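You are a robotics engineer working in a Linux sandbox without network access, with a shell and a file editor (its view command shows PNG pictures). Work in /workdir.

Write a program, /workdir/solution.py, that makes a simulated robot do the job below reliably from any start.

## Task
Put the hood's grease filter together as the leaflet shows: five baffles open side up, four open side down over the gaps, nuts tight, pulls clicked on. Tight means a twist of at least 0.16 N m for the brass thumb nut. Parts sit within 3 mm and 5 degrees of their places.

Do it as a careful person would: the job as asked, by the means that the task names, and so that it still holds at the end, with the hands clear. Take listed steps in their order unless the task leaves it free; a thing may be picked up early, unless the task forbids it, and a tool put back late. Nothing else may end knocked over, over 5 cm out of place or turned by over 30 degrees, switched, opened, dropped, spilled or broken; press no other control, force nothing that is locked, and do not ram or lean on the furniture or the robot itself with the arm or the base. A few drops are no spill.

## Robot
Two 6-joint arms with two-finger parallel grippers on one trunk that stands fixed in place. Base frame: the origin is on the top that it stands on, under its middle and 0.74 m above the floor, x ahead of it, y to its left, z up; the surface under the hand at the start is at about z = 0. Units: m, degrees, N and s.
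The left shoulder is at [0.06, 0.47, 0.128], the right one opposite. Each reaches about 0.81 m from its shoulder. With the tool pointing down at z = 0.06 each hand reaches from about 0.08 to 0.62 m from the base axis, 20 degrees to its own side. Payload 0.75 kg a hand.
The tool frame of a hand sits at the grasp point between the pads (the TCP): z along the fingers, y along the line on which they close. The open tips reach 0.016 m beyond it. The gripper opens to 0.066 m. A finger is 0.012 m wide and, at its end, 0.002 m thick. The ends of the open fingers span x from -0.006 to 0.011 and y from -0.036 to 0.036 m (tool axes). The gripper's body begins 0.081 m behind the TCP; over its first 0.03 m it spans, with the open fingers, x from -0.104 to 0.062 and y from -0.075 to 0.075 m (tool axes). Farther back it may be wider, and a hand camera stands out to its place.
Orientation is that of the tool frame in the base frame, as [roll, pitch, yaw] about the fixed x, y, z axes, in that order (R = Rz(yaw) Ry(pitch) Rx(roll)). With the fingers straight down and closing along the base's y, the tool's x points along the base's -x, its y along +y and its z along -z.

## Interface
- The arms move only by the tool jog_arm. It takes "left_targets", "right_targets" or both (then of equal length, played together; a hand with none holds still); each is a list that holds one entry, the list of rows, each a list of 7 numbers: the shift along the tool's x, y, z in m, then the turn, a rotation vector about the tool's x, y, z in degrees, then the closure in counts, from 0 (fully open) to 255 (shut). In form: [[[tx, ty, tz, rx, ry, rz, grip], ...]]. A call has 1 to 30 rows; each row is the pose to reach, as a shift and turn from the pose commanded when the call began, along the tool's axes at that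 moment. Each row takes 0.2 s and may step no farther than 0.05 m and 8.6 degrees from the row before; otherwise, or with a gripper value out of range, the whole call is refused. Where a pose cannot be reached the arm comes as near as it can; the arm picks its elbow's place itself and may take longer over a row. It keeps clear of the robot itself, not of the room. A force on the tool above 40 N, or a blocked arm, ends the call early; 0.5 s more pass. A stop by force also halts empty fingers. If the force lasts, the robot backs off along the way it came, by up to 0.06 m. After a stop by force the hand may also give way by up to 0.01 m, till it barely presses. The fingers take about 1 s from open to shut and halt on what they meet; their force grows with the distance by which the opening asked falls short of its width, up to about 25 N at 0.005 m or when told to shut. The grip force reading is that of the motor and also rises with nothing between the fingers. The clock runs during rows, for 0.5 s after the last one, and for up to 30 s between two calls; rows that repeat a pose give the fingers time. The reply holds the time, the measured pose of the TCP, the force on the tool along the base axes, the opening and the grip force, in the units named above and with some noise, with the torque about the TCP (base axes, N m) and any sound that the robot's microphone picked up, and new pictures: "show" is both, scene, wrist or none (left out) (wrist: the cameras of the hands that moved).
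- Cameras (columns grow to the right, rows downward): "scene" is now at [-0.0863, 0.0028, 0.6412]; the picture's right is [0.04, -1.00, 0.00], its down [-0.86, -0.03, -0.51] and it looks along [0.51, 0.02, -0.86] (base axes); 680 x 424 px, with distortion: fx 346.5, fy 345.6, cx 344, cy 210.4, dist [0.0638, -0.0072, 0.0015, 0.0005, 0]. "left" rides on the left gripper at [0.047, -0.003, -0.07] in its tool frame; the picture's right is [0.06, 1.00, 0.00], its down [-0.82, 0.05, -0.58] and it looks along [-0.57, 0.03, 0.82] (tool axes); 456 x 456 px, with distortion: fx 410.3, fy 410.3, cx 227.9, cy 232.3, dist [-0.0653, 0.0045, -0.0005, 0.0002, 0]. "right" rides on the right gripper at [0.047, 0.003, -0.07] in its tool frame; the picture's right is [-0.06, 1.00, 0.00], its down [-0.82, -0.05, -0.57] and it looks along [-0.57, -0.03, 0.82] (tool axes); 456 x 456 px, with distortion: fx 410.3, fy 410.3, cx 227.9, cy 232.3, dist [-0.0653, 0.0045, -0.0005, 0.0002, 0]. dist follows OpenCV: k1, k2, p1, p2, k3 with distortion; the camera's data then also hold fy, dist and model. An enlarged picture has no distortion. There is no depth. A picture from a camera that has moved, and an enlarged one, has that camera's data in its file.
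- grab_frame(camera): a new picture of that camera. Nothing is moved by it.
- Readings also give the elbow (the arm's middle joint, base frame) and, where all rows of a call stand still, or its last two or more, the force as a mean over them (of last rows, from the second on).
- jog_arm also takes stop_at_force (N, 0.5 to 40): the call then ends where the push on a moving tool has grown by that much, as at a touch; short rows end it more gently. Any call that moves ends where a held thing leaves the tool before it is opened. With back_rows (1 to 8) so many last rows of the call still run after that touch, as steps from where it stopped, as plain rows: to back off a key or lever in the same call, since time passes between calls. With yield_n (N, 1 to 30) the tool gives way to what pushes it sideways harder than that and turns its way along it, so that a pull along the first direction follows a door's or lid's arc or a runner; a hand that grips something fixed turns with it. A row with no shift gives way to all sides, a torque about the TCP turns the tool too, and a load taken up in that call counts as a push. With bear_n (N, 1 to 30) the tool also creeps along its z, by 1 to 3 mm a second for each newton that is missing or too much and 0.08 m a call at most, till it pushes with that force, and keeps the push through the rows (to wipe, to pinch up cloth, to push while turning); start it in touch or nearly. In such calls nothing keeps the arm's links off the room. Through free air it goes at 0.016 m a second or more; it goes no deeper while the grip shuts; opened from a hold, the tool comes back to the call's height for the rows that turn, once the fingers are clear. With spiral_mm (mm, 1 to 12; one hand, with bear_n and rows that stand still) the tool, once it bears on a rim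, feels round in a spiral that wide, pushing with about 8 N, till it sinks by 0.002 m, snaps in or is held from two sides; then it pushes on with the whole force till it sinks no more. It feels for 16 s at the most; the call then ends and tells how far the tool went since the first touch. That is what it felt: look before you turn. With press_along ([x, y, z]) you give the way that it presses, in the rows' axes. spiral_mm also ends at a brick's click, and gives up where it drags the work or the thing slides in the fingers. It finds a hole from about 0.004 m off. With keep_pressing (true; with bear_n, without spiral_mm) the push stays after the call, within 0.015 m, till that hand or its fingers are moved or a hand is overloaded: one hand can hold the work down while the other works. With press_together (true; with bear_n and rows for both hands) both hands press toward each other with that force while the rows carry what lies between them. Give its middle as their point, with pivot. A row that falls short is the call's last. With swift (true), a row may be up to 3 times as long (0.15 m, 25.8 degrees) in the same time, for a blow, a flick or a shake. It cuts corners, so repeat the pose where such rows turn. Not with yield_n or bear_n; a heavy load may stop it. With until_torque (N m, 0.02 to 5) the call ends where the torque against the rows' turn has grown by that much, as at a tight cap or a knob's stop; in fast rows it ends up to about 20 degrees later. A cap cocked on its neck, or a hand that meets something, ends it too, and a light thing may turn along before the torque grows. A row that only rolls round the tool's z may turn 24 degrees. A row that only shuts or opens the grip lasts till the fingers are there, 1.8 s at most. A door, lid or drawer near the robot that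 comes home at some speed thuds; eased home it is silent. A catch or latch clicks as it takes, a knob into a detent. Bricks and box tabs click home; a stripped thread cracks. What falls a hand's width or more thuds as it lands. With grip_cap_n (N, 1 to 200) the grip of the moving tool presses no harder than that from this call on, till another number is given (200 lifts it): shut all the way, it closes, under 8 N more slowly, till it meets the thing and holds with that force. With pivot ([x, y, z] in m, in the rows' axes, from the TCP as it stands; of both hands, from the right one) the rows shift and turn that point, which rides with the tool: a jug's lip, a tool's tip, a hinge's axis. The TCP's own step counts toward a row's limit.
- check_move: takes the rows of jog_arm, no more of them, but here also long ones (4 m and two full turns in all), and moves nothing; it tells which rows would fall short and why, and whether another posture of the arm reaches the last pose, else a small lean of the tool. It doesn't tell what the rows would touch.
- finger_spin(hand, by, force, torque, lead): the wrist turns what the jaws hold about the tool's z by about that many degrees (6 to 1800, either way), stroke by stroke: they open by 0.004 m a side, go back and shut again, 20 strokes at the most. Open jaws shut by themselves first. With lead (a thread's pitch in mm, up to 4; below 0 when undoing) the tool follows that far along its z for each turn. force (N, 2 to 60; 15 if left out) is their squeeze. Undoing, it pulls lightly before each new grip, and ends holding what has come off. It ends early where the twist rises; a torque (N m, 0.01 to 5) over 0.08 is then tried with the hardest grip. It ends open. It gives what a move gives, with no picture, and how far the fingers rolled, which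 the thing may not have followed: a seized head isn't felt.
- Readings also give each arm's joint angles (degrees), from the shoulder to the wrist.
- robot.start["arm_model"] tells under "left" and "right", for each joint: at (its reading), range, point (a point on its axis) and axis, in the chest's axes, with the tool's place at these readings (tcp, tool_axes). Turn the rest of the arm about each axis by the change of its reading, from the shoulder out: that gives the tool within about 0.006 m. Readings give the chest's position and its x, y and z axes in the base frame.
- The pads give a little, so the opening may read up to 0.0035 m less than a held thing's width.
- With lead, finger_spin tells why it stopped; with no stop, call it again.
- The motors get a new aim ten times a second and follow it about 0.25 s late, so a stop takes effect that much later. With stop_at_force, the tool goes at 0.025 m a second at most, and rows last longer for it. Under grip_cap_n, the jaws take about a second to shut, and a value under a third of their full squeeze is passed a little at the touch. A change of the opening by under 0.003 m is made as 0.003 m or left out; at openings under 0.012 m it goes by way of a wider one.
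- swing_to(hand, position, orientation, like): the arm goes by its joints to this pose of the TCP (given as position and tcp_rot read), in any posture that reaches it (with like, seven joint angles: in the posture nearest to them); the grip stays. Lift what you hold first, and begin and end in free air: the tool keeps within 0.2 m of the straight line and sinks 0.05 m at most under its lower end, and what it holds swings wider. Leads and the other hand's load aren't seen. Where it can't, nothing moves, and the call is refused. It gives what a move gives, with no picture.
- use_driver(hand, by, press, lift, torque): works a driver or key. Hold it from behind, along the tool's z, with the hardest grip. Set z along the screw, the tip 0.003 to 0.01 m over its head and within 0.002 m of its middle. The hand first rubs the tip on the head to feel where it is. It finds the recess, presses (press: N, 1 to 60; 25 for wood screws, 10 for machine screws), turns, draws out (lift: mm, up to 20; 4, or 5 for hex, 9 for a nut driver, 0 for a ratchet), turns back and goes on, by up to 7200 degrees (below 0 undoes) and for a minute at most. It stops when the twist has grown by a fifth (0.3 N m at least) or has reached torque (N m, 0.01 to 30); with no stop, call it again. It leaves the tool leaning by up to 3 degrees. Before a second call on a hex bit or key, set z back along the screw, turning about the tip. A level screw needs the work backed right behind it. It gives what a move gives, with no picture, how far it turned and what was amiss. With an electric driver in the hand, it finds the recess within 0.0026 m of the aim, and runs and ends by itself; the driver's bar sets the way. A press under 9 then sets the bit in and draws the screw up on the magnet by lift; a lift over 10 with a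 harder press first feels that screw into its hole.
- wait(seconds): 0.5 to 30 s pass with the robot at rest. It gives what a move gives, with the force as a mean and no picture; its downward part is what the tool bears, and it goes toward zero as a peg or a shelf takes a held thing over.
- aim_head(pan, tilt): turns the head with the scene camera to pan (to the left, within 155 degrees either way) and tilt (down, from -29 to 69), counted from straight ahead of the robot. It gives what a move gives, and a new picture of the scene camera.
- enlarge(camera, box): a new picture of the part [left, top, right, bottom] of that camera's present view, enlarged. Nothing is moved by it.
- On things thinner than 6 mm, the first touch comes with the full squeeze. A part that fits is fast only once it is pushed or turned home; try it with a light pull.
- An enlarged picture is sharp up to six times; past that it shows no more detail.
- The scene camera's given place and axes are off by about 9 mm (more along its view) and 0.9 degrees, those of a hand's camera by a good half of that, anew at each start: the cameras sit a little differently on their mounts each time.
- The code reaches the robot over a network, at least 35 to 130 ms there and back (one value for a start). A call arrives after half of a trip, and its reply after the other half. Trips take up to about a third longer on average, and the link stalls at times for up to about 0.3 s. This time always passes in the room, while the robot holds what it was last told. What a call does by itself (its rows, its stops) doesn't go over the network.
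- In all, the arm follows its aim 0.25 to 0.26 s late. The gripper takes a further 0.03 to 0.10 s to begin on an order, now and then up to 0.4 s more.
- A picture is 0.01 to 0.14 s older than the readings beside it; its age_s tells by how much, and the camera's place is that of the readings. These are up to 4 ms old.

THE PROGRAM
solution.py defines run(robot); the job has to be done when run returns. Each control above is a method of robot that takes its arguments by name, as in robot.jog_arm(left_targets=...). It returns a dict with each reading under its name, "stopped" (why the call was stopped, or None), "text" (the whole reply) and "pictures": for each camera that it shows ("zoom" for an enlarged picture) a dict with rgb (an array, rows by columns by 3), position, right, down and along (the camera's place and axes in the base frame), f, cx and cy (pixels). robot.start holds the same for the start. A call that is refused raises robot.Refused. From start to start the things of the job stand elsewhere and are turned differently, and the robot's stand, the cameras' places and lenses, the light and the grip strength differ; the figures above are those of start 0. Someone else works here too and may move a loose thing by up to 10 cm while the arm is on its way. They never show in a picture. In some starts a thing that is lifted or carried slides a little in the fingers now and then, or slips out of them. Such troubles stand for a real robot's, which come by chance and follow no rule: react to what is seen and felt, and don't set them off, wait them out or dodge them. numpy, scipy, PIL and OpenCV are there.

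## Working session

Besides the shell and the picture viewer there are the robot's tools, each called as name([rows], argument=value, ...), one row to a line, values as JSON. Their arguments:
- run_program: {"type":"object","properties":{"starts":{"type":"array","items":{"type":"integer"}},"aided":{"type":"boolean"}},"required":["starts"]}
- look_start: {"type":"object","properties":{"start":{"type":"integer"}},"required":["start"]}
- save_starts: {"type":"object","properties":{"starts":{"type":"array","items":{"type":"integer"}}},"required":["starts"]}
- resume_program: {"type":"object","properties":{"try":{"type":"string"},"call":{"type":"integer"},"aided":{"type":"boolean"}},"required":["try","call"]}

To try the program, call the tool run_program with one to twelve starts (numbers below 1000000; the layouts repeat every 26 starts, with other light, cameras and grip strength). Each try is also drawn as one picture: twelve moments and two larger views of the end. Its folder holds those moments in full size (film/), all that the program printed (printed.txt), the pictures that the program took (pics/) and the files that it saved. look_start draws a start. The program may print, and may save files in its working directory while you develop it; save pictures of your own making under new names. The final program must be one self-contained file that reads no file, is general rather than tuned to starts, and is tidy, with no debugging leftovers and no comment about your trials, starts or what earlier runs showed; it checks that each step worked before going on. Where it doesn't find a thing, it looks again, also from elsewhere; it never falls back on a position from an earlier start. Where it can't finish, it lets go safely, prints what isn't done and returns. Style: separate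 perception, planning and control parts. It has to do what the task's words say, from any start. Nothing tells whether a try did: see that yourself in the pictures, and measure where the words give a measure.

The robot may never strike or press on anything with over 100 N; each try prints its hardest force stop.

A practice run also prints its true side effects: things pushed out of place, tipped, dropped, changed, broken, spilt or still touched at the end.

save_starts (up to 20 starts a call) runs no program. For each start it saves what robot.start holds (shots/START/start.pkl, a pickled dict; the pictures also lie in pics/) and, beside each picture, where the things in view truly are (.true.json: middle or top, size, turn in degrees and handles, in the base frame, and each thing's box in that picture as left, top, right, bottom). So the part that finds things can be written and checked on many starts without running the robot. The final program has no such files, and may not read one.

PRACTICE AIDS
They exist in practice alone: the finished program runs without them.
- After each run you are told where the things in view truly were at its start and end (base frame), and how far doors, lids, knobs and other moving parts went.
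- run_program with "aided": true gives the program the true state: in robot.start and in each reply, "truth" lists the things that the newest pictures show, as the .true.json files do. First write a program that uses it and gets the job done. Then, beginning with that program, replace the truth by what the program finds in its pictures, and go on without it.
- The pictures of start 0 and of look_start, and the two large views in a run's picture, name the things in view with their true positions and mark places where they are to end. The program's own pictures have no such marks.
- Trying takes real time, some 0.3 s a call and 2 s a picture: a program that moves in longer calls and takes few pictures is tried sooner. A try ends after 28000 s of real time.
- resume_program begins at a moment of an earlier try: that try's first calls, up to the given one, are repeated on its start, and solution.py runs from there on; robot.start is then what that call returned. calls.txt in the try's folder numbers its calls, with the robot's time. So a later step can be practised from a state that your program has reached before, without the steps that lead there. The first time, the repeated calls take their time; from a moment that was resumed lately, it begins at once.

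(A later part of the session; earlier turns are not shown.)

```bash
cd /workdir; cat src/b_models.py src/c_fit.py
```

```text
# ======================================================================================
# Models of the parts and of the robot
# ======================================================================================

def frame_solids():
    """The frame, with its origin on the table under its middle and x along the baffles."""
    for s in (1, -1):
        yield box((s * 106.7, s * 136), (-144, 144), (0, 28))
        yield box((-106.7, 106.7), (s * 126.2, s * 144), (0, 28))
        yield box((s * 89, s * 106.7), (-126.2, 126.2), (0, 4))
        yield lathe([(3, 28), (3, 38)], 0, s * 135, 16)
        for y in (-100, 100):
            yield lathe([(3, 28), (3, 49)], s * 121, y, 16)
        for k in range(-4, 5):
            y, foot = 24 * k, 21.7 if k % 2 else 4
            yield np.vstack([box((s * 99, s * 106.7), (y - 2.75, y + 2.75), (foot, 25)),
                             box((s * 100.5, s * 106.7), (y - 1.2, y + 1.2), (28.1,))])
            if k % 2:
                yield box((s * 91, s * 106.7), (y - 5.8, y + 5.8), (4, foot))


def baffle_solids():
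    """A baffle with its open side up: two walls and a web with a notch in each end."""
    yield box((-97.3, 97.3), (-3.3, 3.3), (-7, -6))
    for s in (1, -1):
        yield box((-105, 105), (s * 15, s * 16), (-7, 7))
        yield box((-105, 105), (s * 3.3, s * 15), (-7, -6))


FRAME = Shape(frame_solids())
BAFFLE = Shape(baffle_solids())
BAFFLE_ON_SIDE = Shape(carry(turn(X, math.pi / 2), solid) for solid in baffle_solids())
BAR = Shape([box((-144, 144), (-18, 18), (-3, 3))],
            holes=[(x, 0, 3 * face, 3.35, face) for x in (-100, 100) for face in (1, -1)])
NUT = Shape([lathe([(12.7, -3.2), (12.7, 5.5), (11.75, 6.5)]), lathe([(8, -6.5), (8, -3.2)])],
            holes=[(0, 0, 6.5, 3.2, 1), (0, 0, -6.5, 3.2, -1)])
PULL = Shape([lathe([(12.3, 1), (12.3, 9.5), (10, 12.3), (7, 13.6), (3, 14)]), lathe([(5.7, -3), (5.7, 1)]),
              lathe([(7.8, -14), (7.8, -8), (5.7, -3)])])
LEAFLET = Shape([[(x, y, z) for y in (-210, 210) for x, z in ((0, 0), (102, 279), (104, 0))]], step=6)
BACKDROP = Shape([[(x, y, z) for y in (-222, 222) for x, z in ((-10, 0), (95, 290), (170, 290), (170, 0))],
                  box((165, 400), (-900, 900), (0, 900))], step=300)
MAT = Shape([box((-152, 152), (-149, 149), (0, 8.7)), box((-146.5, 146.5), (-143.5, 143.5), (0, 9))], step=4)
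BAR_RESTS = Shape([box((x - 7, x + 7), (-23, 23), (-12, -3)) for x in (-60, 60)], step=50)

HOUSING, CAMERA_MOUNT = box((-32, 32), (-75, 75), (-115, -81)), box((32, 62), (-15, 15), (-110, -58))
GRIPPER = Shape([HOUSING, CAMERA_MOUNT, box((-104, -32), (-25, 25), (-111, -81)),
                 box((-126, -32), (-25, 25), (-150, -111)), box((-35, 35), (-35, 35), (-235, -115))], step=12)
LINK = Shape([box((-32, 32), (-28, 28), (0, 300))], step=30)
ARM_BASE = Shape([np.vstack([box((-103, 103), (-43, 43), (0, 12)), box((-43, 43), (-103, 103), (0, 12))]),
                  lathe([(70, 0), (70, 170)], sides=12), box((-205, 0), (-70, 70), (0, 70))], step=100)
HEAD_POLE = Shape([lathe([(55, 0), (55, 700)], sides=12)], step=300)
FINGER_TIP = 18 * MM
FINGER_MIDDLE = 4 * MM
PINCH = np.array([FINGER_MIDDLE, 0, FINGER_TIP - 6 * MM])
FULL_OPENING = 66 * MM


@functools.cache
def fingers(opening_mm):
    sections = ((18, (-1.3, 9.2), (0, 1.5)), (-50, (-25.5, 25), (6.8, 25)), (-81, (-25.5, 28), (10, 34)))
    return Shape([[(x, s * (opening_mm / 2 + y), z) for z, xs, ys in sections for x in xs for y in ys]
                  for s in (1, -1)], step=8)


@functools.cache
def finger_faces(opening_mm):
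    """The outlines of the fingers' inner faces, which the hand's own camera sees."""
    corners = ((-1.3, -0.1, 16), (9.2, -0.1, 16), (20.3, 7, -50), (-25.5, 6.7, -50))
    return Shape([[(x, s * (opening_mm / 2 + y), z) for x, y, z in corners] for s in (1, -1)])


@functools.cache
def hand_probes(opening_mm):
    """Points all over the fingers and the gripper; those near the fingertips lie closer together."""
    fine = fingers(opening_mm).skin(4 * MM)
    return np.vstack([fine[fine[:, 2] > -28 * MM], fingers(opening_mm).skin(20 * MM), GRIPPER.skin(25 * MM)])


HAND_CORNERS = np.vstack([HOUSING * MM, CAMERA_MOUNT * MM, fingers(40).corners])


class Kind:
    """A sort of thing: its shape, the turns that leave it unchanged, how it can lie, and how it can be held.

    The first two `rests` are the likely ones; it is put down in one of the `lays`.
    A grip is the tool's pose in the part's axes; the fingers close along the part's y, over `width`.
    `ends` are the points by which a misfit is measured, and `outlines` the rectangles that it shows from above.
    """

    def __init__(self, name, count, shape, symmetries, rests, ends, outlines=(), width=0.0, mass=0.0, grips=(),
                 lays=(np.eye(4),)):
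        self.name, self.count, self.shape, self.width, self.mass = name, count, shape, width * MM, mass
        self.symmetries, self.rests, self.grips, self.lays = np.array(symmetries), rests, np.array(grips), lays
        self.ends, self.outlines = np.array(ends) * MM, np.array(outlines) * MM
        self.is_round, self.is_long = not outlines, bool(outlines and mass)

    def resting(self, rest, x, y, level, yaw=0.0):
        """The pose in which it lies in this way on a level surface."""
        return flat(x, y, level - carry(rest, self.shape.corners)[:, 2].min(), yaw) @ rest


def grip_at(x, z, depth, approach_deg):
    """The grip whose fingertips reach `depth` beyond a point of the part (mm), coming from that far off its z."""
    return (shift(x * MM, 0, z * MM) @ turn(Y, math.pi + approach_deg * DEG)
            @ shift(-FINGER_MIDDLE, 0, depth * MM - FINGER_TIP))


def both_ends(x):
    return [(-x, 0, 0), (x, 0, 0)]


UPRIGHT, INVERTED = np.eye(4), turn(X, math.pi)
SPINS = [turn(Z, k * 15 * DEG) for k in range(24)]
HALF_TURNS = SPINS[::12]
LEANS, ALL_ROUND = range(-30, 31, 10), np.arange(-180, 180, 7.5)

FRAMES = Kind("frame", 1, FRAME, [UPRIGHT], [UPRIGHT], both_ends(121), [(272, 288), (213.4, 252.4)], width=36.5,
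              grips=[flat(-117.7 * MM, y * MM, 0, yaw * DEG) @ grip_at(0, 23, 6, lean)
                     for y in (-48, 0, 48) for yaw in (90, -90) for lean in LEANS])
MATS = Kind("mat", 2, MAT, HALF_TURNS, [UPRIGHT], both_ends(150), [(304, 298)])
LEAFLETS = Kind("leaflet", 1, LEAFLET, [UPRIGHT], [UPRIGHT], both_ends(50), [(104, 420)])
ROLLS = [turn(X, angle * DEG) for angle in (0, 180, 28, -28, 152, -152)]
BAFFLES = Kind("baffle", 9, BAFFLE, HALF_TURNS, ROLLS, both_ends(105), [(210, 32)], width=32, mass=0.05, lays=ROLLS[:2],
               grips=[grip_at(x, 0, 5, side + lean) for side in (0, 180) for x in range(-75, 76, 15) for lean in LEANS])
# A baffle that has fallen on its side is taken across its height and put down leaning, so that it settles on its web.
EDGEWISE = Kind("baffle", 0, BAFFLE_ON_SIDE, [UPRIGHT, turn(Y, math.pi)], ROLLS, both_ends(105), [(210, 14)], width=14,
                mass=0.05, lays=[spin @ turn(X, -30 * DEG) for spin in HALF_TURNS],
                grips=[s @ grip_at(x, 16, 11, lean) for s in HALF_TURNS for x in range(-45, 46, 15) for lean in LEANS])
BARS = Kind("clamp bar", 2, BAR, HALF_TURNS + [s @ INVERTED for s in HALF_TURNS], [UPRIGHT], both_ends(100),
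            [(288, 36)], width=36, mass=0.15,
            grips=[grip_at(x, 0, 4.5, lean) for x in (-36, -12, 12, 36) for lean in LEANS])
LEANING, LYING = ([spin @ turn(Y, tilt * DEG) for spin in SPINS[::3]] for tilt in (55, 90))
NUTS = Kind("thumb nut", 4, NUT, SPINS, [UPRIGHT, INVERTED, *LEANING, *LYING], [(0, 0, -6.5)], width=25, mass=0.03,
            grips=[grip_at(0, 0.5, 5, approach) for approach in ALL_ROUND])
PULLS = Kind("pull", 2, PULL, SPINS, [UPRIGHT, INVERTED, *LYING], [(0, 0, -14)], width=24, mass=0.01,
             grips=[grip_at(0, 5, 7, approach) for approach in ALL_ROUND])
KINDS = (FRAMES, LEAFLETS, BARS, MATS, BAFFLES, NUTS, PULLS)


class Seat:
    """A part's place in the frame.

    Merely laid on, the part rests `proud` above it. From `entry` above that, it may meet the frame on its way down.
    If it stays more than `caught` too high, it has come to rest on something else.
    """

    def __init__(self, name, kind, place_mm, rotation, entry_mm, caught_mm, proud_mm=0.0):
        self.name, self.kind = name, kind
        self.entry, self.caught, self.proud = entry_mm * MM, caught_mm * MM, proud_mm * MM
        self.place = pose(np.array(place_mm) * MM, rotation)
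        self.thing, self.done, self.turns = None, False, 0.0

    def above(self, height):
        """The part's pose in the frame's axes, this far above where it rests when laid on."""
        return shift(z=self.proud + height) @ self.place

    def admits(self, aside, above):
        """Whether a part that is this far off lies in the seat."""
        return aside < max(self.caught, 4 * MM) and above < self.caught

    def take(self, thing):
        """Notes that a part lies in the seat. That is all, unless it has to be fastened."""
        self.thing, self.done = thing, not self.proud


def leaflet_steps():
    """The seats of each step of the leaflet, in its order."""
    return [[Seat("lower baffle", BAFFLES, (0, y, 11), UPRIGHT, 24, 9) for y in range(-96, 97, 48)],
            [Seat("upper baffle", BAFFLES, (0, y, 17), INVERTED, 19, 3.5) for y in range(-72, 73, 48)],
            [Seat("clamp bar", BARS, (x, 0, 31), turn(Z, 90 * DEG), 21, 4.5) for x in (-121, 121)],
            [Seat("thumb nut", NUTS, (x, y, 40.5), UPRIGHT, 8.5, 4, 6.5) for x in (-121, 121) for y in (-100, 100)],
            [Seat("pull", PULLS, (0, y, 42), UPRIGHT, 9, 4, 1) for y in (-135, 135)]]


class Linkage:
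    """An arm's geometry. Its joints are waist, shoulder, elbow, forearm roll, wrist pitch and wrist roll."""

    UPPER_ARM, FOREARM, HAND = 0.3059, 0.3, 0.2
    WAIST_INWARD, WAIST_OUTWARD = 75.5 * DEG, 63.5 * DEG
    STRAIGHTEST, WELL_BENT = 16 * DEG, 34 * DEG

    def __init__(self, shoulder):
        self.shoulder = np.asarray(shoulder, float)
        self.outward = math.copysign(1, shoulder[1])
        waist = sorted([self.outward * self.WAIST_OUTWARD, -self.outward * self.WAIST_INWARD])
        self.lowest = np.r_[waist[0], -88 * DEG, self.STRAIGHTEST, np.radians([-170, 14, -172])]
        self.highest = np.r_[waist[1], np.radians([78, 162, 170, 122, 172])]

    def links(self, joints):
        """Poses of the upper arm at the shoulder, the forearm at the elbow, and the tool."""
        waist, shoulder, elbow, twist, pitch, roll = joints
        upper = rot(Z * waist) @ rot(Y * shoulder)
        fore = upper @ rot(Y * elbow)
        hand = fore @ rot(Z * twist) @ rot(Y * pitch) @ rot(Z * roll)
        middle = self.shoulder + self.UPPER_ARM * upper[:, 2]
        return (pose(self.shoulder, upper), pose(middle, fore),
                pose(middle + self.FOREARM * fore[:, 2] + self.HAND * hand[:, 2], hand))

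    def tool(self, joints):
        return self.links(joints)[2]

    def solve(self, tool):
        """Joint angles, elbow up, for a tool pose or a stack of them; the elbow is straight if it is too far."""
        x, y, z = np.moveaxis(tool[..., :3, 3] - self.HAND * tool[..., :3, 2] - self.shoulder, -1, 0)
        a, b = self.UPPER_ARM, self.FOREARM
        waist = np.arctan2(y, x)
        elbow = np.arccos(np.clip((x * x + y * y + z * z - a * a - b * b) / (2 * a * b), -1, 1))
        shoulder = np.arctan2(np.hypot(x, y), z) - np.arctan2(b * np.sin(elbow), a + b * np.cos(elbow))
        outward = np.stack([np.cos(waist), np.sin(waist), 0 * waist], axis=-1)
        c, s = np.cos(shoulder + elbow)[..., None], np.sin(shoulder + elbow)[..., None]
        m = np.stack([c * outward - s * Z, np.cross(Z, outward), s * outward + c * Z], axis=-2) @ tool[..., :3, :3]
        return np.stack([waist, shoulder, elbow, np.arctan2(m[..., 1, 2], m[..., 0, 2]),
                         np.arccos(np.clip(m[..., 2, 2], -1, 1)), np.arctan2(m[..., 2, 1], -m[..., 2, 0])], axis=-1)

    def leeway(self, joints):
        """How far each joint is from the nearer end of its range."""
        return np.minimum(joints - self.lowest, self.highest - joints)

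    def weight_torques(self, joints, load):
        """What the arm's own weight and a load at the fingers (kg) ask of each joint, in N m."""
        upper, fore, tool = self.links(joints)
        elbow, tip = fore[:3, 3], tool[:3, 3]
        wrist = tip - self.HAND * tool[:3, 2]
        masses = [(0.8, (self.shoulder + elbow) / 2), (0.9, (elbow + wrist) / 2), (0.9, (wrist + tip) / 2), (load, tip)]
        pitch_axis = fore[:3, :3] @ rot(Z * joints[3]) @ Y
        axes = [(self.shoulder, upper[:3, 1], 0), (elbow, upper[:3, 1], 1),
                (wrist, fore[:3, 2], 2), (wrist, pitch_axis, 2)]
        torques = [sum(9.81 * mass * np.cross(Z, centre - point) @ axis for mass, centre in masses[first:])
                   for point, axis, first in axes]
        return np.r_[0.0, torques, 0.0]
# ======================================================================================
# Perception: fitting shapes to pictures
# ======================================================================================

def edge_field(log_picture):
    """Edge strength between 0 and 1 at each pixel, as a vector at twice the angle of the edge's normal."""
    smooth = cv2.GaussianBlur(log_picture, (0, 0), 0.9)
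    gx, gy = (cv2.Sobel(smooth, cv2.CV_32F, dx, 1 - dx, scale=0.125) for dx in (1, 0))
    xx, yy, xy = (cv2.GaussianBlur((a * b).mean(axis=2), (0, 0), 0.9) for a, b in ((gx, gx), (gy, gy), (gx, gy)))
    floor = 4 * float(np.median(xx + yy)) + 0.012 ** 2
    return np.dstack([xx - yy, 2 * xy]) / (xx + yy + floor)[..., None]


def yellowness(log_picture):
    return log_picture[..., 1] - log_picture[..., 2]


def blackness(log_picture):
    return -log_picture.max(axis=2)


class View:
    """One picture with its lens and the camera pose that the robot reports for it.

    Edges count only where its mask `free` is set.
    """

    def __init__(self, picture):
        self.rgb = np.ascontiguousarray(picture["rgb"])
        self.size = np.array(self.rgb.shape[1::-1])
        self.focal = np.array([picture["f"], picture.get("fy", picture["f"])], float)
        self.centre = np.array([picture["cx"], picture["cy"]], float) - 0.5
        self.lens = np.array(picture.get("dist", np.zeros(5)), float)
        axes = np.c_[picture["right"], picture["down"], picture["along"]]
        self.reported = pose(picture["position"], Rotation.from_matrix(axes).as_matrix())
        self.log = np.log(self.rgb.astype(np.float32) + 20.0)
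        self.free, self._maps = np.ones(self.rgb.shape[:2], np.uint8), {}

    def masked(self, free):
        view = copy.copy(self)
        view.free, view._maps = free, {0: self.edge_map(0) * free[..., None]}
        return view

    def project(self, points):
        """Pixels of points given in the camera's axes."""
        xy = points[:, :2] / np.maximum(points[:, 2:], 1e-3)
        if self.lens.any():
            k1, k2, p1, p2, _ = self.lens
            x, y = np.clip(xy, -2.0, 2.0).T
            r2 = x * x + y * y
            radial = 1 + k1 * r2 + k2 * r2 * r2
            xy = np.c_[x * radial + 2 * p1 * x * y + p2 * (r2 + 2 * x * x),
                       y * radial + 2 * p2 * x * y + p1 * (r2 + 2 * y * y)]
        return xy * self.focal + self.centre

    def contains(self, pixels, border=3):
        return ((pixels >= border) & (pixels <= self.size - 1 - border)).all(axis=1)

    def is_free(self, pixels):
        cells = pixels.round().clip(0, self.size - 1).astype(int)
        return self.free[cells[..., 1], cells[..., 0]] > 0

    def edge_map(self, blur):
        if 0 not in self._maps:
            self._maps[0] = edge_field(self.log)
        if blur not in self._maps:
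            self._maps[blur] = cv2.GaussianBlur(self._maps[0], (0, 0), blur)
        return self._maps[blur]

    def edge_profiles(self, pixels, normals, reach):
        """Strength of steps and thin lines across each pixel, at half-pixel offsets along its normal."""
        across = np.arange(-reach - 3, reach + 3.1, 0.5)
        along = np.array([-2.0, -1.0, 0.0, 1.0, 2.0])
        grid = (pixels[:, None, None] + across[None, None, :, None] * normals[:, None, None]
                + along[None, :, None, None] * (normals[:, ::-1] * [-1, 1])[:, None, None])
        grid = grid.reshape(len(pixels), -1, 2).astype(np.float32)
        values = cv2.remap(self.log, grid, None, cv2.INTER_LINEAR, borderMode=cv2.BORDER_REPLICATE)
        values = values.reshape(len(pixels), len(along), -1, 3).mean(axis=1)
        s = np.arange(-3, 3.1, 0.5) / 0.9
        odd, even = s * np.exp(-s * s / 2), (1 - s * s) * np.exp(-s * s / 2)
        even -= even.mean()
        windows = np.lib.stride_tricks.sliding_window_view(values, len(s), axis=1)
        energy = (windows @ odd) ** 2 + 0.8 * (windows @ even) ** 2
        return across[6:-6], np.sqrt(energy.mean(axis=2)) / odd.clip(0).sum()


class Fit:
    """Lays the edges of a shape on a picture.

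    `place` gives the shape's pose in the camera's axes from six unknowns of zero mean and unit deviation, and
    `blockers` gives from them the (shape, pose, margin) of whatever may hide it. `support` is the share of the
    edges that were found, `extent` tells how much of the shape was in sight, and `merit` weighs both for
    comparing fits. `pinned` is the support of the edges that run across the shape's length, if enough of them show.
    Given a pose to `start` from, it only refines that; given unknowns to search `around`, it stays near those.
    """

    MOST_POINTS, BY_CHANCE, CELL = 500, 0.38, 24

    def __init__(self, view, shape, place, blockers, start=None, around=None):
        self.view, self.shape, self.place, self.blockers = view, shape, place, blockers
        self.unknowns, self.information = np.zeros(6) if around is None else around, np.zeros((6, 6))
        self.support = self.extent = self.pinned = 0.0
        if start is not None:
            back = inv(place(self.unknowns))
            slopes = np.array([offset(back @ place(step)) for step in np.eye(6)])
            self.unknowns = np.linalg.lstsq(slopes.T, offset(back @ start), rcond=None)[0]
        elif self._choose():
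            self._search(np.inf if around is None else self.CELL / 2)
        if self._choose():
            for reach in (5, 4, 3, 2, 2, 2):
                self._refine(reach)
            masked = ~view.is_free(self.pixels(self.unknowns))
            self.found[masked], self.weight[masked] = self.BY_CHANCE, 0.2 * self.weight[masked]
            self.extent = float(self.weight.sum())
            self.support = float(self.found @ self.weight / self.extent)
            across = self.weight * (np.abs(shape.tangents[self.chosen, 0]) < 0.7)
            self.pinned = self.found @ across / across.sum() if across.sum() > 5 else 0.0
        self.merit = (self.support - self.BY_CHANCE) * self.extent - 0.7 * float(self.unknowns @ self.unknowns)
        self.fitted = place(self.unknowns)

    def _in_picture(self, in_camera):
        """The edge points that face the camera and lie in its picture, their pixels and their directions there."""
        shape, view = self.shape, self.view
        index = shape.facing(inv(in_camera)[:3, 3])
        points = carry(in_camera, shape.points[index])
        pixels = view.project(points)
        ahead = view.project(points + MM * shape.tangents[index] @ in_camera[:3, :3].T) - pixels
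        good = view.contains(pixels) & (points[:, 2] > 0.02)
        good &= np.linalg.norm(ahead, axis=1) > 0.3 * MM * view.focal[0] / np.maximum(points[:, 2], 0.02)
        return index[good], pixels[good], np.arctan2(ahead[good, 1], ahead[good, 0])

    def _unhidden(self, in_camera, index):
        """Which of these edge points are hidden neither by the shape itself nor by anything else."""
        points = self.shape.points[index]
        shown = ~self.shape.hides(inv(in_camera)[:3, 3], points)
        for other, placed, margin in self.in_the_way:
            to_other = inv(placed)
            shown[shown] = ~other.hides(to_other[:3, 3], carry(to_other @ in_camera, points[shown]), margin)
        return shown

    def _choose(self):
        """Picks the edge points that should be visible, and tells whether there are enough."""
        in_camera, self.in_the_way = self.place(self.unknowns), self.blockers(self.unknowns)
        index, pixels, angles = self._in_picture(in_camera)
        cells = np.c_[pixels // 5, angles % math.pi // 0.8, self.shape.edge[index]]
        index = index[np.unique(cells, axis=0, return_index=True)[1]]
        index = np.random.default_rng(0).permutation(index)[:3 * self.MOST_POINTS]
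        self.chosen = index[self._unhidden(in_camera, index)][:self.MOST_POINTS]
        edges = self.shape.edge[self.chosen]
        self.weight = np.bincount(edges, minlength=1)[edges] ** -0.4
        self.extent = float(self.weight.sum())
        return len(self.chosen) >= 6

    def best_slide(self):
        """The fitted pose, slid along the shape's length to where it matches the picture best."""
        weights, scores = np.bincount(self.shape.edge)[self.shape.edge] ** -0.4, []
        for coarse in np.arange(-64, 65, 8) * MM:
            in_camera = self.fitted @ shift(coarse)
            index, _, angles = self._in_picture(in_camera)
            shown = self._unhidden(in_camera, index)
            index, angles = index[shown], angles[shown]
            for fine in np.arange(-4, 4, 0.5) * MM if len(index) else ():
                pixels = self.view.project(carry(in_camera @ shift(fine), self.shape.points[index]))
                field = cv2.remap(self.view.edge_map(1.0), pixels[None].astype(np.float32), None, cv2.INTER_LINEAR)[0]
                strength = -field[:, 0] * np.cos(2 * angles) - field[:, 1] * np.sin(2 * angles)
                score = weights[index] @ ((strength - 0.3) * self.view.contains(pixels) * self.view.is_free(pixels))
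                scores.append((score - abs(coarse + fine) / (30 * MM), coarse + fine))
        return self.fitted @ shift(max(scores, default=(0, 0))[1])

    def blank(self, mask):
        """Clears a mask along all the edges of the fitted shape that show."""
        index, _, _ = self._in_picture(self.fitted)
        index = index[self._unhidden(self.fitted, index)]
        if len(index):
            points, half = self.shape.points[index], self.shape.tangents[index] * self.shape.step / 2
            lines = np.stack([self.view.project(carry(self.fitted, points + s * half)) for s in (1, -1)], axis=1)
            width = 2 + 1.5 * MM * self.view.focal[0] / np.median(carry(self.fitted, points)[:, 2])
            cv2.polylines(mask, (16 * lines).astype(np.int32), False, 0, round(width), shift=4)

    def darkness(self):
        """How cleanly the fitted shape covers a dark spot: 1 if all within is darker than all around, 0 by chance."""
        outside, values = np.ones_like(self.view.free), blackness(self.view.log)
        for _, corners in self.shape.solids:
            pixels = self.view.project(carry(self.fitted, corners)).round().astype(np.int32)
            cv2.fillConvexPoly(outside, cv2.convexHull(pixels), 0)
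        distance = cv2.distanceTransform(outside, cv2.DIST_L2, 3) * self.fitted[2, 3] / self.view.focal[0]
        within, around = values[outside == 0], values[(distance > 0.7 * MM) & (distance < 3 * MM)]
        if not len(within) or not len(around):
            return 0.0
        level = (np.median(within) + np.median(around)) / 2
        return (within > level).mean() + (around < level).mean() - 1

    def widen(self):
        """Searches anew, cell by cell of the picture as far as the doubt reaches, and keeps the best result."""
        if len(self.chosen) >= 6:
            gains, modes = self._gains(self._linearise()[2])
            cells = [step * np.arange(-(3 // step), 3 // step + 1) for step in self.CELL / gains[-2:]]
            others = [Fit(self.view, self.shape, self.place, self.blockers, around=modes[:, -2:] @ cell)
                      for cell in itertools.product(*cells) if norm(cell) < 3]
            vars(self).update(vars(max([self, *others], key=lambda fit: fit.merit)))

    def pixels(self, unknowns, ahead=0.0):
        points = self.shape.points[self.chosen] + ahead * self.shape.tangents[self.chosen]
        return self.view.project(carry(self.place(unknowns), points))

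    def _linearise(self):
        """Pixels of the chosen points, their edge normals, and how the pixels move with the unknowns."""
        pixels = self.pixels(self.unknowns)
        along = self.pixels(self.unknowns, 0.1 * MM) - pixels
        normals = along[:, ::-1] * [-1, 1] / (np.linalg.norm(along, axis=1, keepdims=True) + 1e-12)
        slopes = np.stack([self.pixels(self.unknowns + step) - pixels for step in np.eye(6) * 0.01], axis=2) / 0.01
        return pixels, normals, slopes

    @staticmethod
    def _gains(slopes):
        """By how many pixels the shape moves with each independent change of the unknowns, and those changes."""
        slopes = slopes.reshape(-1, 6)
        gains, modes = np.linalg.eigh(2 * slopes.T @ slopes / len(slopes))
        return np.sqrt(gains.clip(1e-9)), modes

    def _search(self, reach, tries=1200):
        """Coarse to fine random search for the place where most edge points meet edges of their direction."""
        random = np.random.default_rng(1)
        pixels, normals, slopes = self._linearise()
        nx, ny = normals.T
        direction = (np.c_[nx * nx - ny * ny, 2 * nx * ny] * self.weight[:, None] / self.extent).astype(np.float32)
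        gains, modes = self._gains(slopes)
        pixels, slopes = np.float32(pixels), np.float32(slopes.reshape(-1, 6))

        def scores(steps, blur):
            grid = (np.float32(steps - self.unknowns) @ slopes.T).reshape(len(steps), -1, 2)
            grid += pixels
            found = cv2.remap(self.view.edge_map(blur), grid, None, cv2.INTER_LINEAR).reshape(len(steps), -1)
            return found @ direction.ravel() * max(1.0, blur / 2) - 0.004 * (steps ** 2).sum(axis=1)

        steps = np.vstack([np.zeros(6), random.normal(size=(2 * tries, 6))]) * np.minimum(1, reach / gains)
        steps = self.unknowns + steps @ modes.T
        for blur in [b for b in (14, 9, 6, 4, 4, 2.5, 2.5) if b < 0.45 * min(gains.max(), reach)] + [1.5, 1.5, 1.0]:
            best = steps[np.argsort(-scores(steps, blur))[:tries // 20]]
            parents = best[(len(best) * random.random(tries) ** 2).astype(int)]
            scale = np.minimum(0.6, blur / gains) * random.uniform(0.2, 1.1, (tries, 1))
            steps = np.vstack([best, parents + (random.normal(size=parents.shape) * scale) @ modes.T])
        self.unknowns = steps[np.argmax(scores(steps, 1.0))]

    def _refine(self, reach):
        """One robust least-squares step towards the nearest strong edges."""
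        pixels, normals, slopes = self._linearise()
        offsets, strength = self.view.edge_profiles(pixels, normals, reach + 1)
        middle = strength[:, 1:-1]
        peak = (middle >= strength[:, :-2]) & (middle > strength[:, 2:])
        peak &= self.view.is_free(pixels[:, None] + offsets[1:-1, None] * normals[:, None])
        merit = peak * middle / (middle + 0.08) * np.exp(-0.5 * (offsets[1:-1] / (0.7 * reach)) ** 2)
        row, best = np.arange(len(pixels)), merit.argmax(axis=1)
        before, at, after = (strength[row, best + k] for k in range(3))
        misses = offsets[best + 1] + 0.25 * ((before - after) / (before - 2 * at + after - 1e-9)).clip(-1, 1)
        weights = self.weight * peak[row, best] * at ** 2 / (at ** 2 + 0.045 ** 2) * self.view.contains(pixels, 1)
        self.found = weights * (np.abs(misses) < 1.6) / self.weight
        rows, step = np.einsum("ni,nik->nk", normals, slopes), np.zeros(6)
        for _ in range(4):
            robust = weights / (1 + ((misses - rows @ step) / (0.45 * reach)) ** 2) / 1.3 ** 2
            self.information = rows.T @ (rows * robust[:, None])
            step = np.linalg.solve(self.information + np.eye(6), rows.T @ (robust * misses) - self.unknowns)
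        self.unknowns = self.unknowns + step
```

```bash
cd /workdir; cat src/j_job.py src/e_eyes.py
```

```text
# ======================================================================================
# The job
# ======================================================================================

class Job:
    """Works through the leaflet's steps, one move at a time, and plans anew after each."""

    MOST_SETBACKS, MOST_MOVES = 10, 24
    PARTS = (BARS, MATS, BAFFLES, EDGEWISE, NUTS, PULLS)
    # The opening at which the fingers are looked at too (mm), the point of the frame, the distance, yaw and lean.
    CALIBRATION_VIEWS = ((66, (0, 0.05), 0.34, 0, 10), (50, (0.02, 0.02), 0.26, -40, 5),
                         (None, (0.06, 0.08), 0.22, 35, -5), (None, (-0.06, 0.06), 0.22, -80, 15),
                         (None, (0.03, 0.1), 0.2, 0, -10))

    def __init__(self, robot):
        self.bench = Bench(robot.start)
        link = Link(robot, self.bench.hands)
        self.eyes = Eyes(link, self.bench)
        self.finder, self.planner = Finder(self.eyes), Planner(self.bench)
        self.skills = Skills(link, self.bench, self.eyes, self.finder, self.planner)
        self.fastening = Fastening(self.skills)
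        self.steps = leaflet_steps()
        self.prepared, self.drawn = 0, False
        self.thing = self.seat = self.troubled = None
        self.searched_for, self.setbacks_in_hand = set(), 0

    def open_seats(self):
        """The seats that are not done, step by step."""
        steps = [[seat for seat in step if not seat.done] for step in self.steps]
        return [step for step in steps if step]

    def work(self):
        """Goes on until all is done, or until one seat has taken too many tries."""
        preparations = [self.find_frame, *(functools.partial(self.calibrate, side) for side in SIDES), self.survey,
                        self.draw_frame]
        setbacks = moves = 0
        while self.open_seats() and setbacks <= self.MOST_SETBACKS and moves <= self.MOST_MOVES:
            left = sum(map(len, self.open_seats())) - self.prepared
            try:
                if self.prepared < len(preparations):
                    preparations[self.prepared]()
                    self.prepared += 1
                else:
                    self.advance()
            except Setback as setback:
                print(f"Trying again: {setback}.")
                setbacks += 1
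                self.recover()
            moves += 1
            if sum(map(len, self.open_seats())) - self.prepared < left:
                setbacks = moves = 0

    def finish(self):
        """Puts down what is still held, takes the hands away and tells what isn't done."""
        for side in SIDES:
            for _ in range(3):
                try:
                    if thing := self.bench.held(side):
                        self.skills.set_down(side, thing, self.planner.spot(side, thing))
                    self.skills.park(side)
                    break
                except Setback:
                    self.recover()
        undone = [seat.name for step in self.open_seats() for seat in step]
        print("Not done: " + ", ".join(undone) + "." if undone else "The grease filter is put together.")

    # --- getting ready

    def find_frame(self):
        self.skills.park(*SIDES)
        middle = [box((0.15, 0.55), (-0.33, 0.33), (0,))]
        for areas, least in (middle, 0.75), (Finder.TILES, 0.7), (middle, 0.62):
            self.finder.search([FRAMES], areas, least)
        if not self.bench.frame.found:
            raise Setback("the frame doesn't show")
        if not self.bench.leaflet.found:
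            self.finder.find_leaflet()

    def calibrate(self, side):
        """Looks at the frame from several postures, which shows how the arm and its camera truly stand."""
        arm = self.skills.arms[side]
        outward, seen = arm.hand.linkage.outward, 0
        for opening, (x, y), distance, yaw, lean in self.CALIBRATION_VIEWS:
            point = carry(self.bench.frame.pose(), [(x, y * outward, 0.02)])[0]
            arm.ask_opening(opening * MM if opening else FULL_OPENING)
            self.skills.go_to(side, self.planner.viewpoint(side, point, distance, [yaw * outward * DEG], lean * DEG))
            view = self.eyes.from_hand(side)
            if opening:
                self.eyes.see_fingers(view, side)
            seen += self.eyes.see_from_afar(view, self.bench.frame, 0.63)
        if seen < 4:
            arm.hand.forget()
            raise Setback(f"the {side} hand's camera doesn't show the frame")

    def survey(self):
        self.skills.park(*SIDES)
        self.finder.search(self.PARTS, Finder.TILES, 0.7)
        self.bench.fixtures += [(BAR_RESTS, bar.pose()) for bar in self.bench.loose(BARS)]

    def draw_frame(self):
        plan = self.planner.frame_pull()
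        if plan and not self.drawn:
            self.drawn = True
            self.skills.draw_frame(*plan)

    # --- the work

    def advance(self):
        """Makes the next move: fastens a part that lies on its seat, goes on with a held one, or picks one up."""
        seats, *later = self.open_seats()
        laid = next((seat for seat in seats if seat.thing), None)
        side = next((side for side in SIDES if self.bench.held(side)), None)
        if not self.bench.frame.found:
            self.find_frame()
        elif laid:
            self.thing = laid.thing
            (self.fastening.screw if laid.kind is NUTS else self.fastening.press)(laid)
        elif side:
            self.carry_on(side, self.bench.held(side), self.seat)
        elif self.troubled or self.finder.lost:
            self.take_stock(seats)
        else:
            self.fetch(seats, sum(later, []))

    def fetch(self, seats, later_seats):
        kind = seats[0].kind
        self.look_for(kind)
        pick = self.planner.next_pick(EDGEWISE, seats, []) or self.planner.next_pick(kind, seats, later_seats)
        if not pick:
            for thing in self.bench.loose(kind) + self.bench.loose(EDGEWISE):
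                self.finder.refute(thing)
            raise Setback(f"no {kind.name} is to be seen that can be taken and brought to its seat")
        self.seat, self.thing, self.setbacks_in_hand = pick.seat, pick.thing, 0
        self.skills.pick(pick.side, pick.thing, pick.tool, pick.place, pick.play)

    def carry_on(self, side, thing, seat):
        """Takes a held part one move nearer to its seat.

        One that keeps giving trouble, or that lay on its side, is laid down and found anew.
        """
        if self.setbacks_in_hand >= 2 or thing.kind is EDGEWISE:
            self.setbacks_in_hand = 0
            self.skills.set_down(side, thing, self.planner.spot(side, thing))
            self.finder.lose(thing)
            return
        move, plan = self.planner.next_move(side, thing, seat)
        if move == "pass":
            self.skills.pass_on(side, thing, *plan)
        elif move == "set down":
            self.skills.set_down(side, thing, plan)
        else:
            self.skills.lay_in(side, thing, seat, plan)

    def take_stock(self, seats):
        """After a setback, checks the parts near it and searches for those that have gone from their places."""
        self.skills.park(*SIDES)
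        self.skills.check_frame()
        troubled, self.troubled = self.troubled, None
        if troubled and not troubled.parent:
            if self.seat in seats and self.finder.in_seat(troubled, self.seat):
                self.seat.take(troubled)
            for thing in self.finder.around(troubled, 0.11):
                self.finder.still_there(self.skills.overview(thing), thing)
        lost, self.finder.lost = [thing for thing in self.finder.lost if not thing.found], []
        kinds = self.alike(*(thing.kind for thing in lost))
        areas = [thing.pose()[:3, 3] * [1, 1, 0] + box((-0.22, 0.22), (-0.24, 0.24), (0,)) for thing in lost]
        self.finder.search(kinds, areas, 0.68)

    def alike(self, *kinds):
        """The kinds as which parts of these kinds may be found."""
        return [other for other in self.PARTS if any(other.name == kind.name for kind in kinds)]

    def look_for(self, kind):
        """Searches for the missing parts of a kind: all over with the head's camera, then with the hands' cameras."""
        missing = self.bench.missing(kind)
        if not missing or (self.bench.loose(kind) and self.searched_for.issuperset(missing)):
            return
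        self.skills.park(*SIDES)
        self.finder.search(self.alike(kind), Finder.TILES, 0.68)
        for x, y in ((0.13, 0.63), (0.4, 0.6), (0.6, 0.35), (0.35, 0.33), (0.1, 0.2), (0.32, 0.05)):
            for side in SIDES[::-1]:
                if self.bench.missing(kind):
                    point = np.array([x, y * self.bench.hands[side].linkage.outward, 0])
                    yaws = np.arange(8) * 45 * DEG
                    self.skills.go_to(side, self.planner.viewpoint(side, point, 0.34, yaws, 15 * DEG))
                    self.finder.search_view(self.alike(kind), self.eyes.from_hand(side), 0.62)
        if self.bench.missing(kind):
            self.skills.park(*SIDES)
            self.finder.search(self.alike(kind), Finder.TILES, 0.55)
        self.searched_for = set(self.bench.missing(kind))

    def recover(self):
        """Brings both hands into free air after a setback, and notes a part that has left the fingers."""
        if self.thing:
            self.thing.setbacks += 1
            self.troubled = self.thing
            self.setbacks_in_hand += 1
        for side in sorted(SIDES, key=lambda side: self.bench.held(side) is not None):
            try:
                self.skills.get_clear(side)
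            except Setback as setback:
                print(f"While getting clear, {setback}.")


def run(robot):
    job = Job(robot)
    job.work()
    job.finish()
# ======================================================================================
# Perception: the bench and the things on it
# ======================================================================================

class Thing(Body):
    """The frame, a part, a mat or the leaflet. Its parent is the hand that holds it or the frame that it sits in.

    It is `pinned` once its ends have been seen. `sureness` is the merit by which its way up beat the other one.
    """

    def __init__(self, belief, kind):
        super().__init__(belief, None, np.eye(4), spread(0, 0))
        self.kind, self.found, self.pinned, self.sureness, self.setbacks = kind, False, False, 0.0, 0

    @property
    def shape(self):
        return self.kind.shape

    def set_loose(self, place, deviations):
        """Starts afresh from a pose in the room; the doubt is along its heading, across it and upward."""
        self.put(None, place, spread(0, 0))
        self.belief.loosen(self.block, deviations, place[:3, :3].T @ rot(Z * heading(place)))

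    def misfit(self, target):
        """How far its ends are from those at a target pose: the most sideways, and the highest."""
        misses = carry(self.pose(), self.kind.ends) - carry(target, self.kind.ends)
        return float(np.hypot(misses[:, 0], misses[:, 1]).max()), float(misses[:, 2].max())


class Relief:
    """The height of whatever stands on the table, as a grid."""

    CELL = 1.5 * MM
    CORNER, SIZE = np.array([-0.24, -0.9]), np.array([760, 1200])

    def __init__(self, solids):
        self.tight = np.zeros(self.SIZE, np.float32)
        for shape, place in solids:
            for planes, corners in shape.solids:
                normals = planes[:, :3] @ place[:3, :3].T
                self._add(normals, planes[:, 3] - normals @ place[:3, 3], carry(place, corners))
        self.roomy = cv2.dilate(self.tight, np.ones((5, 5)))

    def _cells(self, points):
        return ((points[..., :2] - self.CORNER) / self.CELL + 0.5).astype(int).clip(0, self.SIZE - 1)

    def _add(self, normals, offsets, corners):
        low, high = self._cells(corners.min(axis=0) - self.CELL), self._cells(corners.max(axis=0) + self.CELL) + 1
        xs, ys = (self.CORNER[k] + self.CELL * np.arange(low[k], high[k]) for k in (0, 1))
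        offsets = offsets - 0.6 * self.CELL * np.hypot(normals[:, 0], normals[:, 1])
        room = -(xs[:, None, None] * normals[:, 0] + ys[:, None] * normals[:, 1] + offsets)
        up = normals[:, 2] > 1e-4
        top = (room[..., up] / normals[up, 2]).min(axis=2)
        inside = (room[..., ~up] >= top[..., None] * normals[~up, 2]).all(axis=2)
        window = self.tight[low[0]:high[0], low[1]:high[1]]
        np.maximum(window, np.where(inside, np.minimum(top, corners[:, 2].max()), 0), out=window)

    def under(self, points, roomy=False):
        """The heights at these points; `roomy` counts in what stands a few millimetres beside them."""
        cells = self._cells(points)
        return (self.roomy if roomy else self.tight)[cells[..., 0], cells[..., 1]]

    def headroom(self, points, roomy=False):
        """How far the lowest of each set of points stays above it."""
        return (points[..., 2] - self.under(points, roomy)).min(axis=-1)


class Bench:
    """Everything that is known about the robot's arms and what stands around them."""

    def __init__(self, start):
        self.belief = Belief()
        self.hands = {side: Hand(self.belief, side, start) for side in SIDES}
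        self.things = [Thing(self.belief, kind) for kind in KINDS for _ in range(kind.count)]
        self.frame, self.leaflet = self.things[:2]
        self.fixtures = [(HEAD_POLE, np.eye(4))]
        self.fixtures += [(ARM_BASE, shift(*hand.linkage.shoulder[:2])) for hand in self.hands.values()]

    def found(self):
        return [thing for thing in self.things if thing.found]

    def missing(self, kind):
        """The things not found that may turn out to be of this kind."""
        return [thing for thing in self.things if thing.kind.name == kind.name and not thing.found]

    def loose(self, kind):
        return [thing for thing in self.found() if thing.kind is kind and thing.parent is None]

    def held(self, side):
        return next((thing for thing in self.found() if thing.parent is self.hands[side]), None)

    def relief(self, without=()):
        """The relief of all that is not held. The leaflet counts with a margin and with the wall behind it."""
        standing = [thing for thing in self.found() if thing not in without and not isinstance(thing.parent, Hand)]
        return Relief(self.fixtures + [(BACKDROP if thing is self.leaflet else thing.shape, thing.pose())
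                                       for thing in standing])


class Eyes:
    """Takes pictures and corrects the belief by them."""

    PINNED = 0.7

    def __init__(self, link, bench):
        self.link, self.bench, self.belief, self.hands = link, bench, bench.belief, bench.hands
        self.wide = View(link.reply["pictures"]["scene"])
        self.head = Body(self.belief, None, self.wide.reported, spread((4.5, 4.5, 8), 0.6))
        for side, hand in self.hands.items():
            hand.read_view(View(link.reply["pictures"][side]))

    def from_hand(self, side):
        hand = self.hands[side]
        view = View(self.link.call("grab_frame", camera=side)["pictures"][side])
        hand.read_view(view)
        view.camera = hand.camera
        return view

    def aim_head(self, point):
        x, y, z = point - self.head.pose()[:3, 3]
        pan, tilt = math.atan2(point[1], point[0] + 0.12) / DEG, math.atan2(-z, math.hypot(x, y)) / DEG
        self.wide = View(self.link.call("aim_head", pan=pan, tilt=min(tilt, 68.0))["pictures"]["scene"])
        self.head.nominal = self.wide.reported

    def from_head(self, points, border=0.02):
        """An enlarged picture of the head's camera that holds these points."""
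        if not self.wide.contains(self.wide.project(carry(inv(self.head.pose()), points)), 15).all():
            self.aim_head(points.mean(axis=0))
        local = carry(inv(self.head.pose()), points)
        pixels = self.wide.project(local)
        half = np.ptp(pixels, axis=0) / 2 + border * self.wide.focal / local[:, 2].mean()
        half = np.clip((half / self.wide.size).max(), 1 / 12, 0.45) * self.wide.size
        middle = np.clip((pixels.min(axis=0) + pixels.max(axis=0)) / 2, half, self.wide.size - half)
        corners = np.r_[middle - half, middle + half].round().astype(int).tolist()
        view = View(self.link.call("enlarge", camera="scene", box=corners)["pictures"]["zoom"])
        self.head.nominal, view.camera = view.reported, self.head
        return view

    def blockers(self, view, thing, state=None):
        """The (shape, pose, margin) of whatever may hide a thing in a picture."""
        found = [(other.shape, other.pose(state), -0.12 * MM) for other in self.bench.found()
                 if thing not in (other, other.parent) and other.kind is not MATS]
        for hand in self.hands.values():
            solids = hand.solids(hand.joints, state)
            found.append((*solids[0], 1.5 * MM))
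            if view.camera is not hand.camera:
                found += [(*solid, 5 * MM) for solid in solids[1:]]
        return found

    def fit(self, view, thing, doubt=np.zeros(6), start=None):
        """Fits a thing to a picture, together with the parts that sit in it.

        For this fit alone, the thing is supposed to be in more doubt, and to have slipped along its length as far
        as a `start` pose in the camera's axes.
        """
        before = thing.nominal, self.belief.covariance.copy()
        if start is not None:
            thing.slip((inv(thing.pose()) @ view.camera.pose() @ start)[0, 3])
        thing.loosen(doubt)
        shape = thing.shape.joined([(part.shape, part.local()) for part in self.bench.found() if part.parent is thing])
        fit = self.belief.fit(view, view.camera, thing, shape, functools.partial(self.blockers, view, thing), start)
        fit.supposed, fit.doubt = (thing.nominal, self.belief.covariance), doubt
        thing.nominal, self.belief.covariance = before
        return fit

    def bare(self, view, thing):
        """For a long part, the picture without the leaflet and the others' edges, which could pass for its own."""
        if not thing.kind.is_long:
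            return view
        view, free, found, thing.found = view.masked(view.free), view.free.copy(), thing.found, False
        for other in self.bench.found():
            if other.kind is LEAFLETS:
                points = carry(inv(view.camera.pose()) @ other.pose(), LEAFLET.skin(0.02) * 1.04 - 0.012 * X)
                if (ahead := points[:, 2] > 0.02).any():
                    cv2.fillConvexPoly(free, cv2.convexHull(view.project(points[ahead]).astype(np.int32)), 0)
            elif not other.parent:
                self.fit(view, other).blank(free)
        thing.found = found
        return view.masked(free)

    def pin(self, view, thing, fit):
        """The fit of a long part whose ends don't show where they should, made anew wherever along it they do."""
        if not thing.kind.is_long or thing.parent is self.bench.frame or fit.pinned > 0.8 or fit.support < 0.35:
            return fit
        other = self.fit(view, thing, fit.doubt + spread((1.5, 0, 0), 0), fit.best_slide())
        other.merit -= 5 * thing.pinned
        return other if other.pinned > self.PINNED and other.merit > fit.merit else fit

    def learn(self, thing, fit):
        thing.nominal, self.belief.covariance = fit.supposed
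        self.belief.accept(fit)
        thing.pinned = thing.pinned or fit.pinned > self.PINNED

    def see(self, view, thing, least, *jumps):
        """Whether the picture shows the thing about where it is believed to be; if so, the belief learns from it.

        With `jumps`, the thing may also have moved by about one of them since it was last seen, and a long part
        any way along its length.
        """
        fit = self.fit(view, thing)
        if jumps:
            fit = self.pin(view, thing, fit)
            if fit.support < 0.85 and fit.extent > (45 if thing.kind is FRAMES else 0):
                others = [self.fit(view, thing, jump * [not thing.kind.is_long, 1, 1, 1, 1, 1]) for jump in jumps]
                other = max(others, key=lambda fit: fit.merit)
                if other.merit > fit.merit + 0.8 * math.sqrt(other.extent):
                    fit = self.pin(view, thing, other)
        if fit.support >= least:
            self.learn(thing, fit)
        return fit.support >= least

    def tell_way_up(self, view, thing):
        """Turns a baffle that has just been gripped over in the belief, if the hand's camera shows it so."""
        held, fits = thing.nominal, []
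        for way in (INVERTED, UPRIGHT):
            thing.nominal = held @ way
            fits.append(self.pin(view, thing, self.fit(view, thing, spread((3, 0.3, 6), (0.5, 5, 0.5)))))
        if fits[0].merit > max(fits[1].merit, 10) + 6:
            self.learn(thing, fits[0])

    def see_from_afar(self, view, thing, least):
        """Like `see` for a camera whose own place may still be far from known."""
        fit = self.fit(view, thing)
        if fit.support < 0.78:
            fit.widen()
        if fit.support >= least:
            self.learn(thing, fit)
        return fit.support >= least

    def see_in_all(self, views, thing, least, jump):
        """Like `see` with several pictures, which have to show together that the thing has moved."""
        start, accounts = (self.belief.mean, self.belief.covariance), []
        for doubt, order in ((0 * jump, views), (jump, views), (jump, views[::-1])):
            self.belief.mean, self.belief.covariance = (array.copy() for array in start)
            thing.loosen(doubt)
            fits = []
            for view in order:
                fits.append(self.fit(view, thing))
                if fits[-1].support >= least:
                    self.learn(thing, fits[-1])
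            merit = sum(fit.merit for fit in fits) - 0.8 * doubt.any() * math.sqrt(sum(fit.extent for fit in fits))
            accounts.append((merit, max(fit.support for fit in fits), self.belief.mean, self.belief.covariance))
        _, support, self.belief.mean, self.belief.covariance = max(accounts, key=lambda account: account[0])
        return support >= least

    def see_fingers(self, view, side):
        """Finds where the hand's camera sits by the outline of the empty fingers."""
        hand = self.hands[side]
        fit = self.belief.fit(view, hand.camera, hand, finger_faces(round(hand.opening / MM)), lambda state: [])
        if fit.support >= 0.7:
            self.belief.accept(fit)
        return fit.support >= 0.7
```

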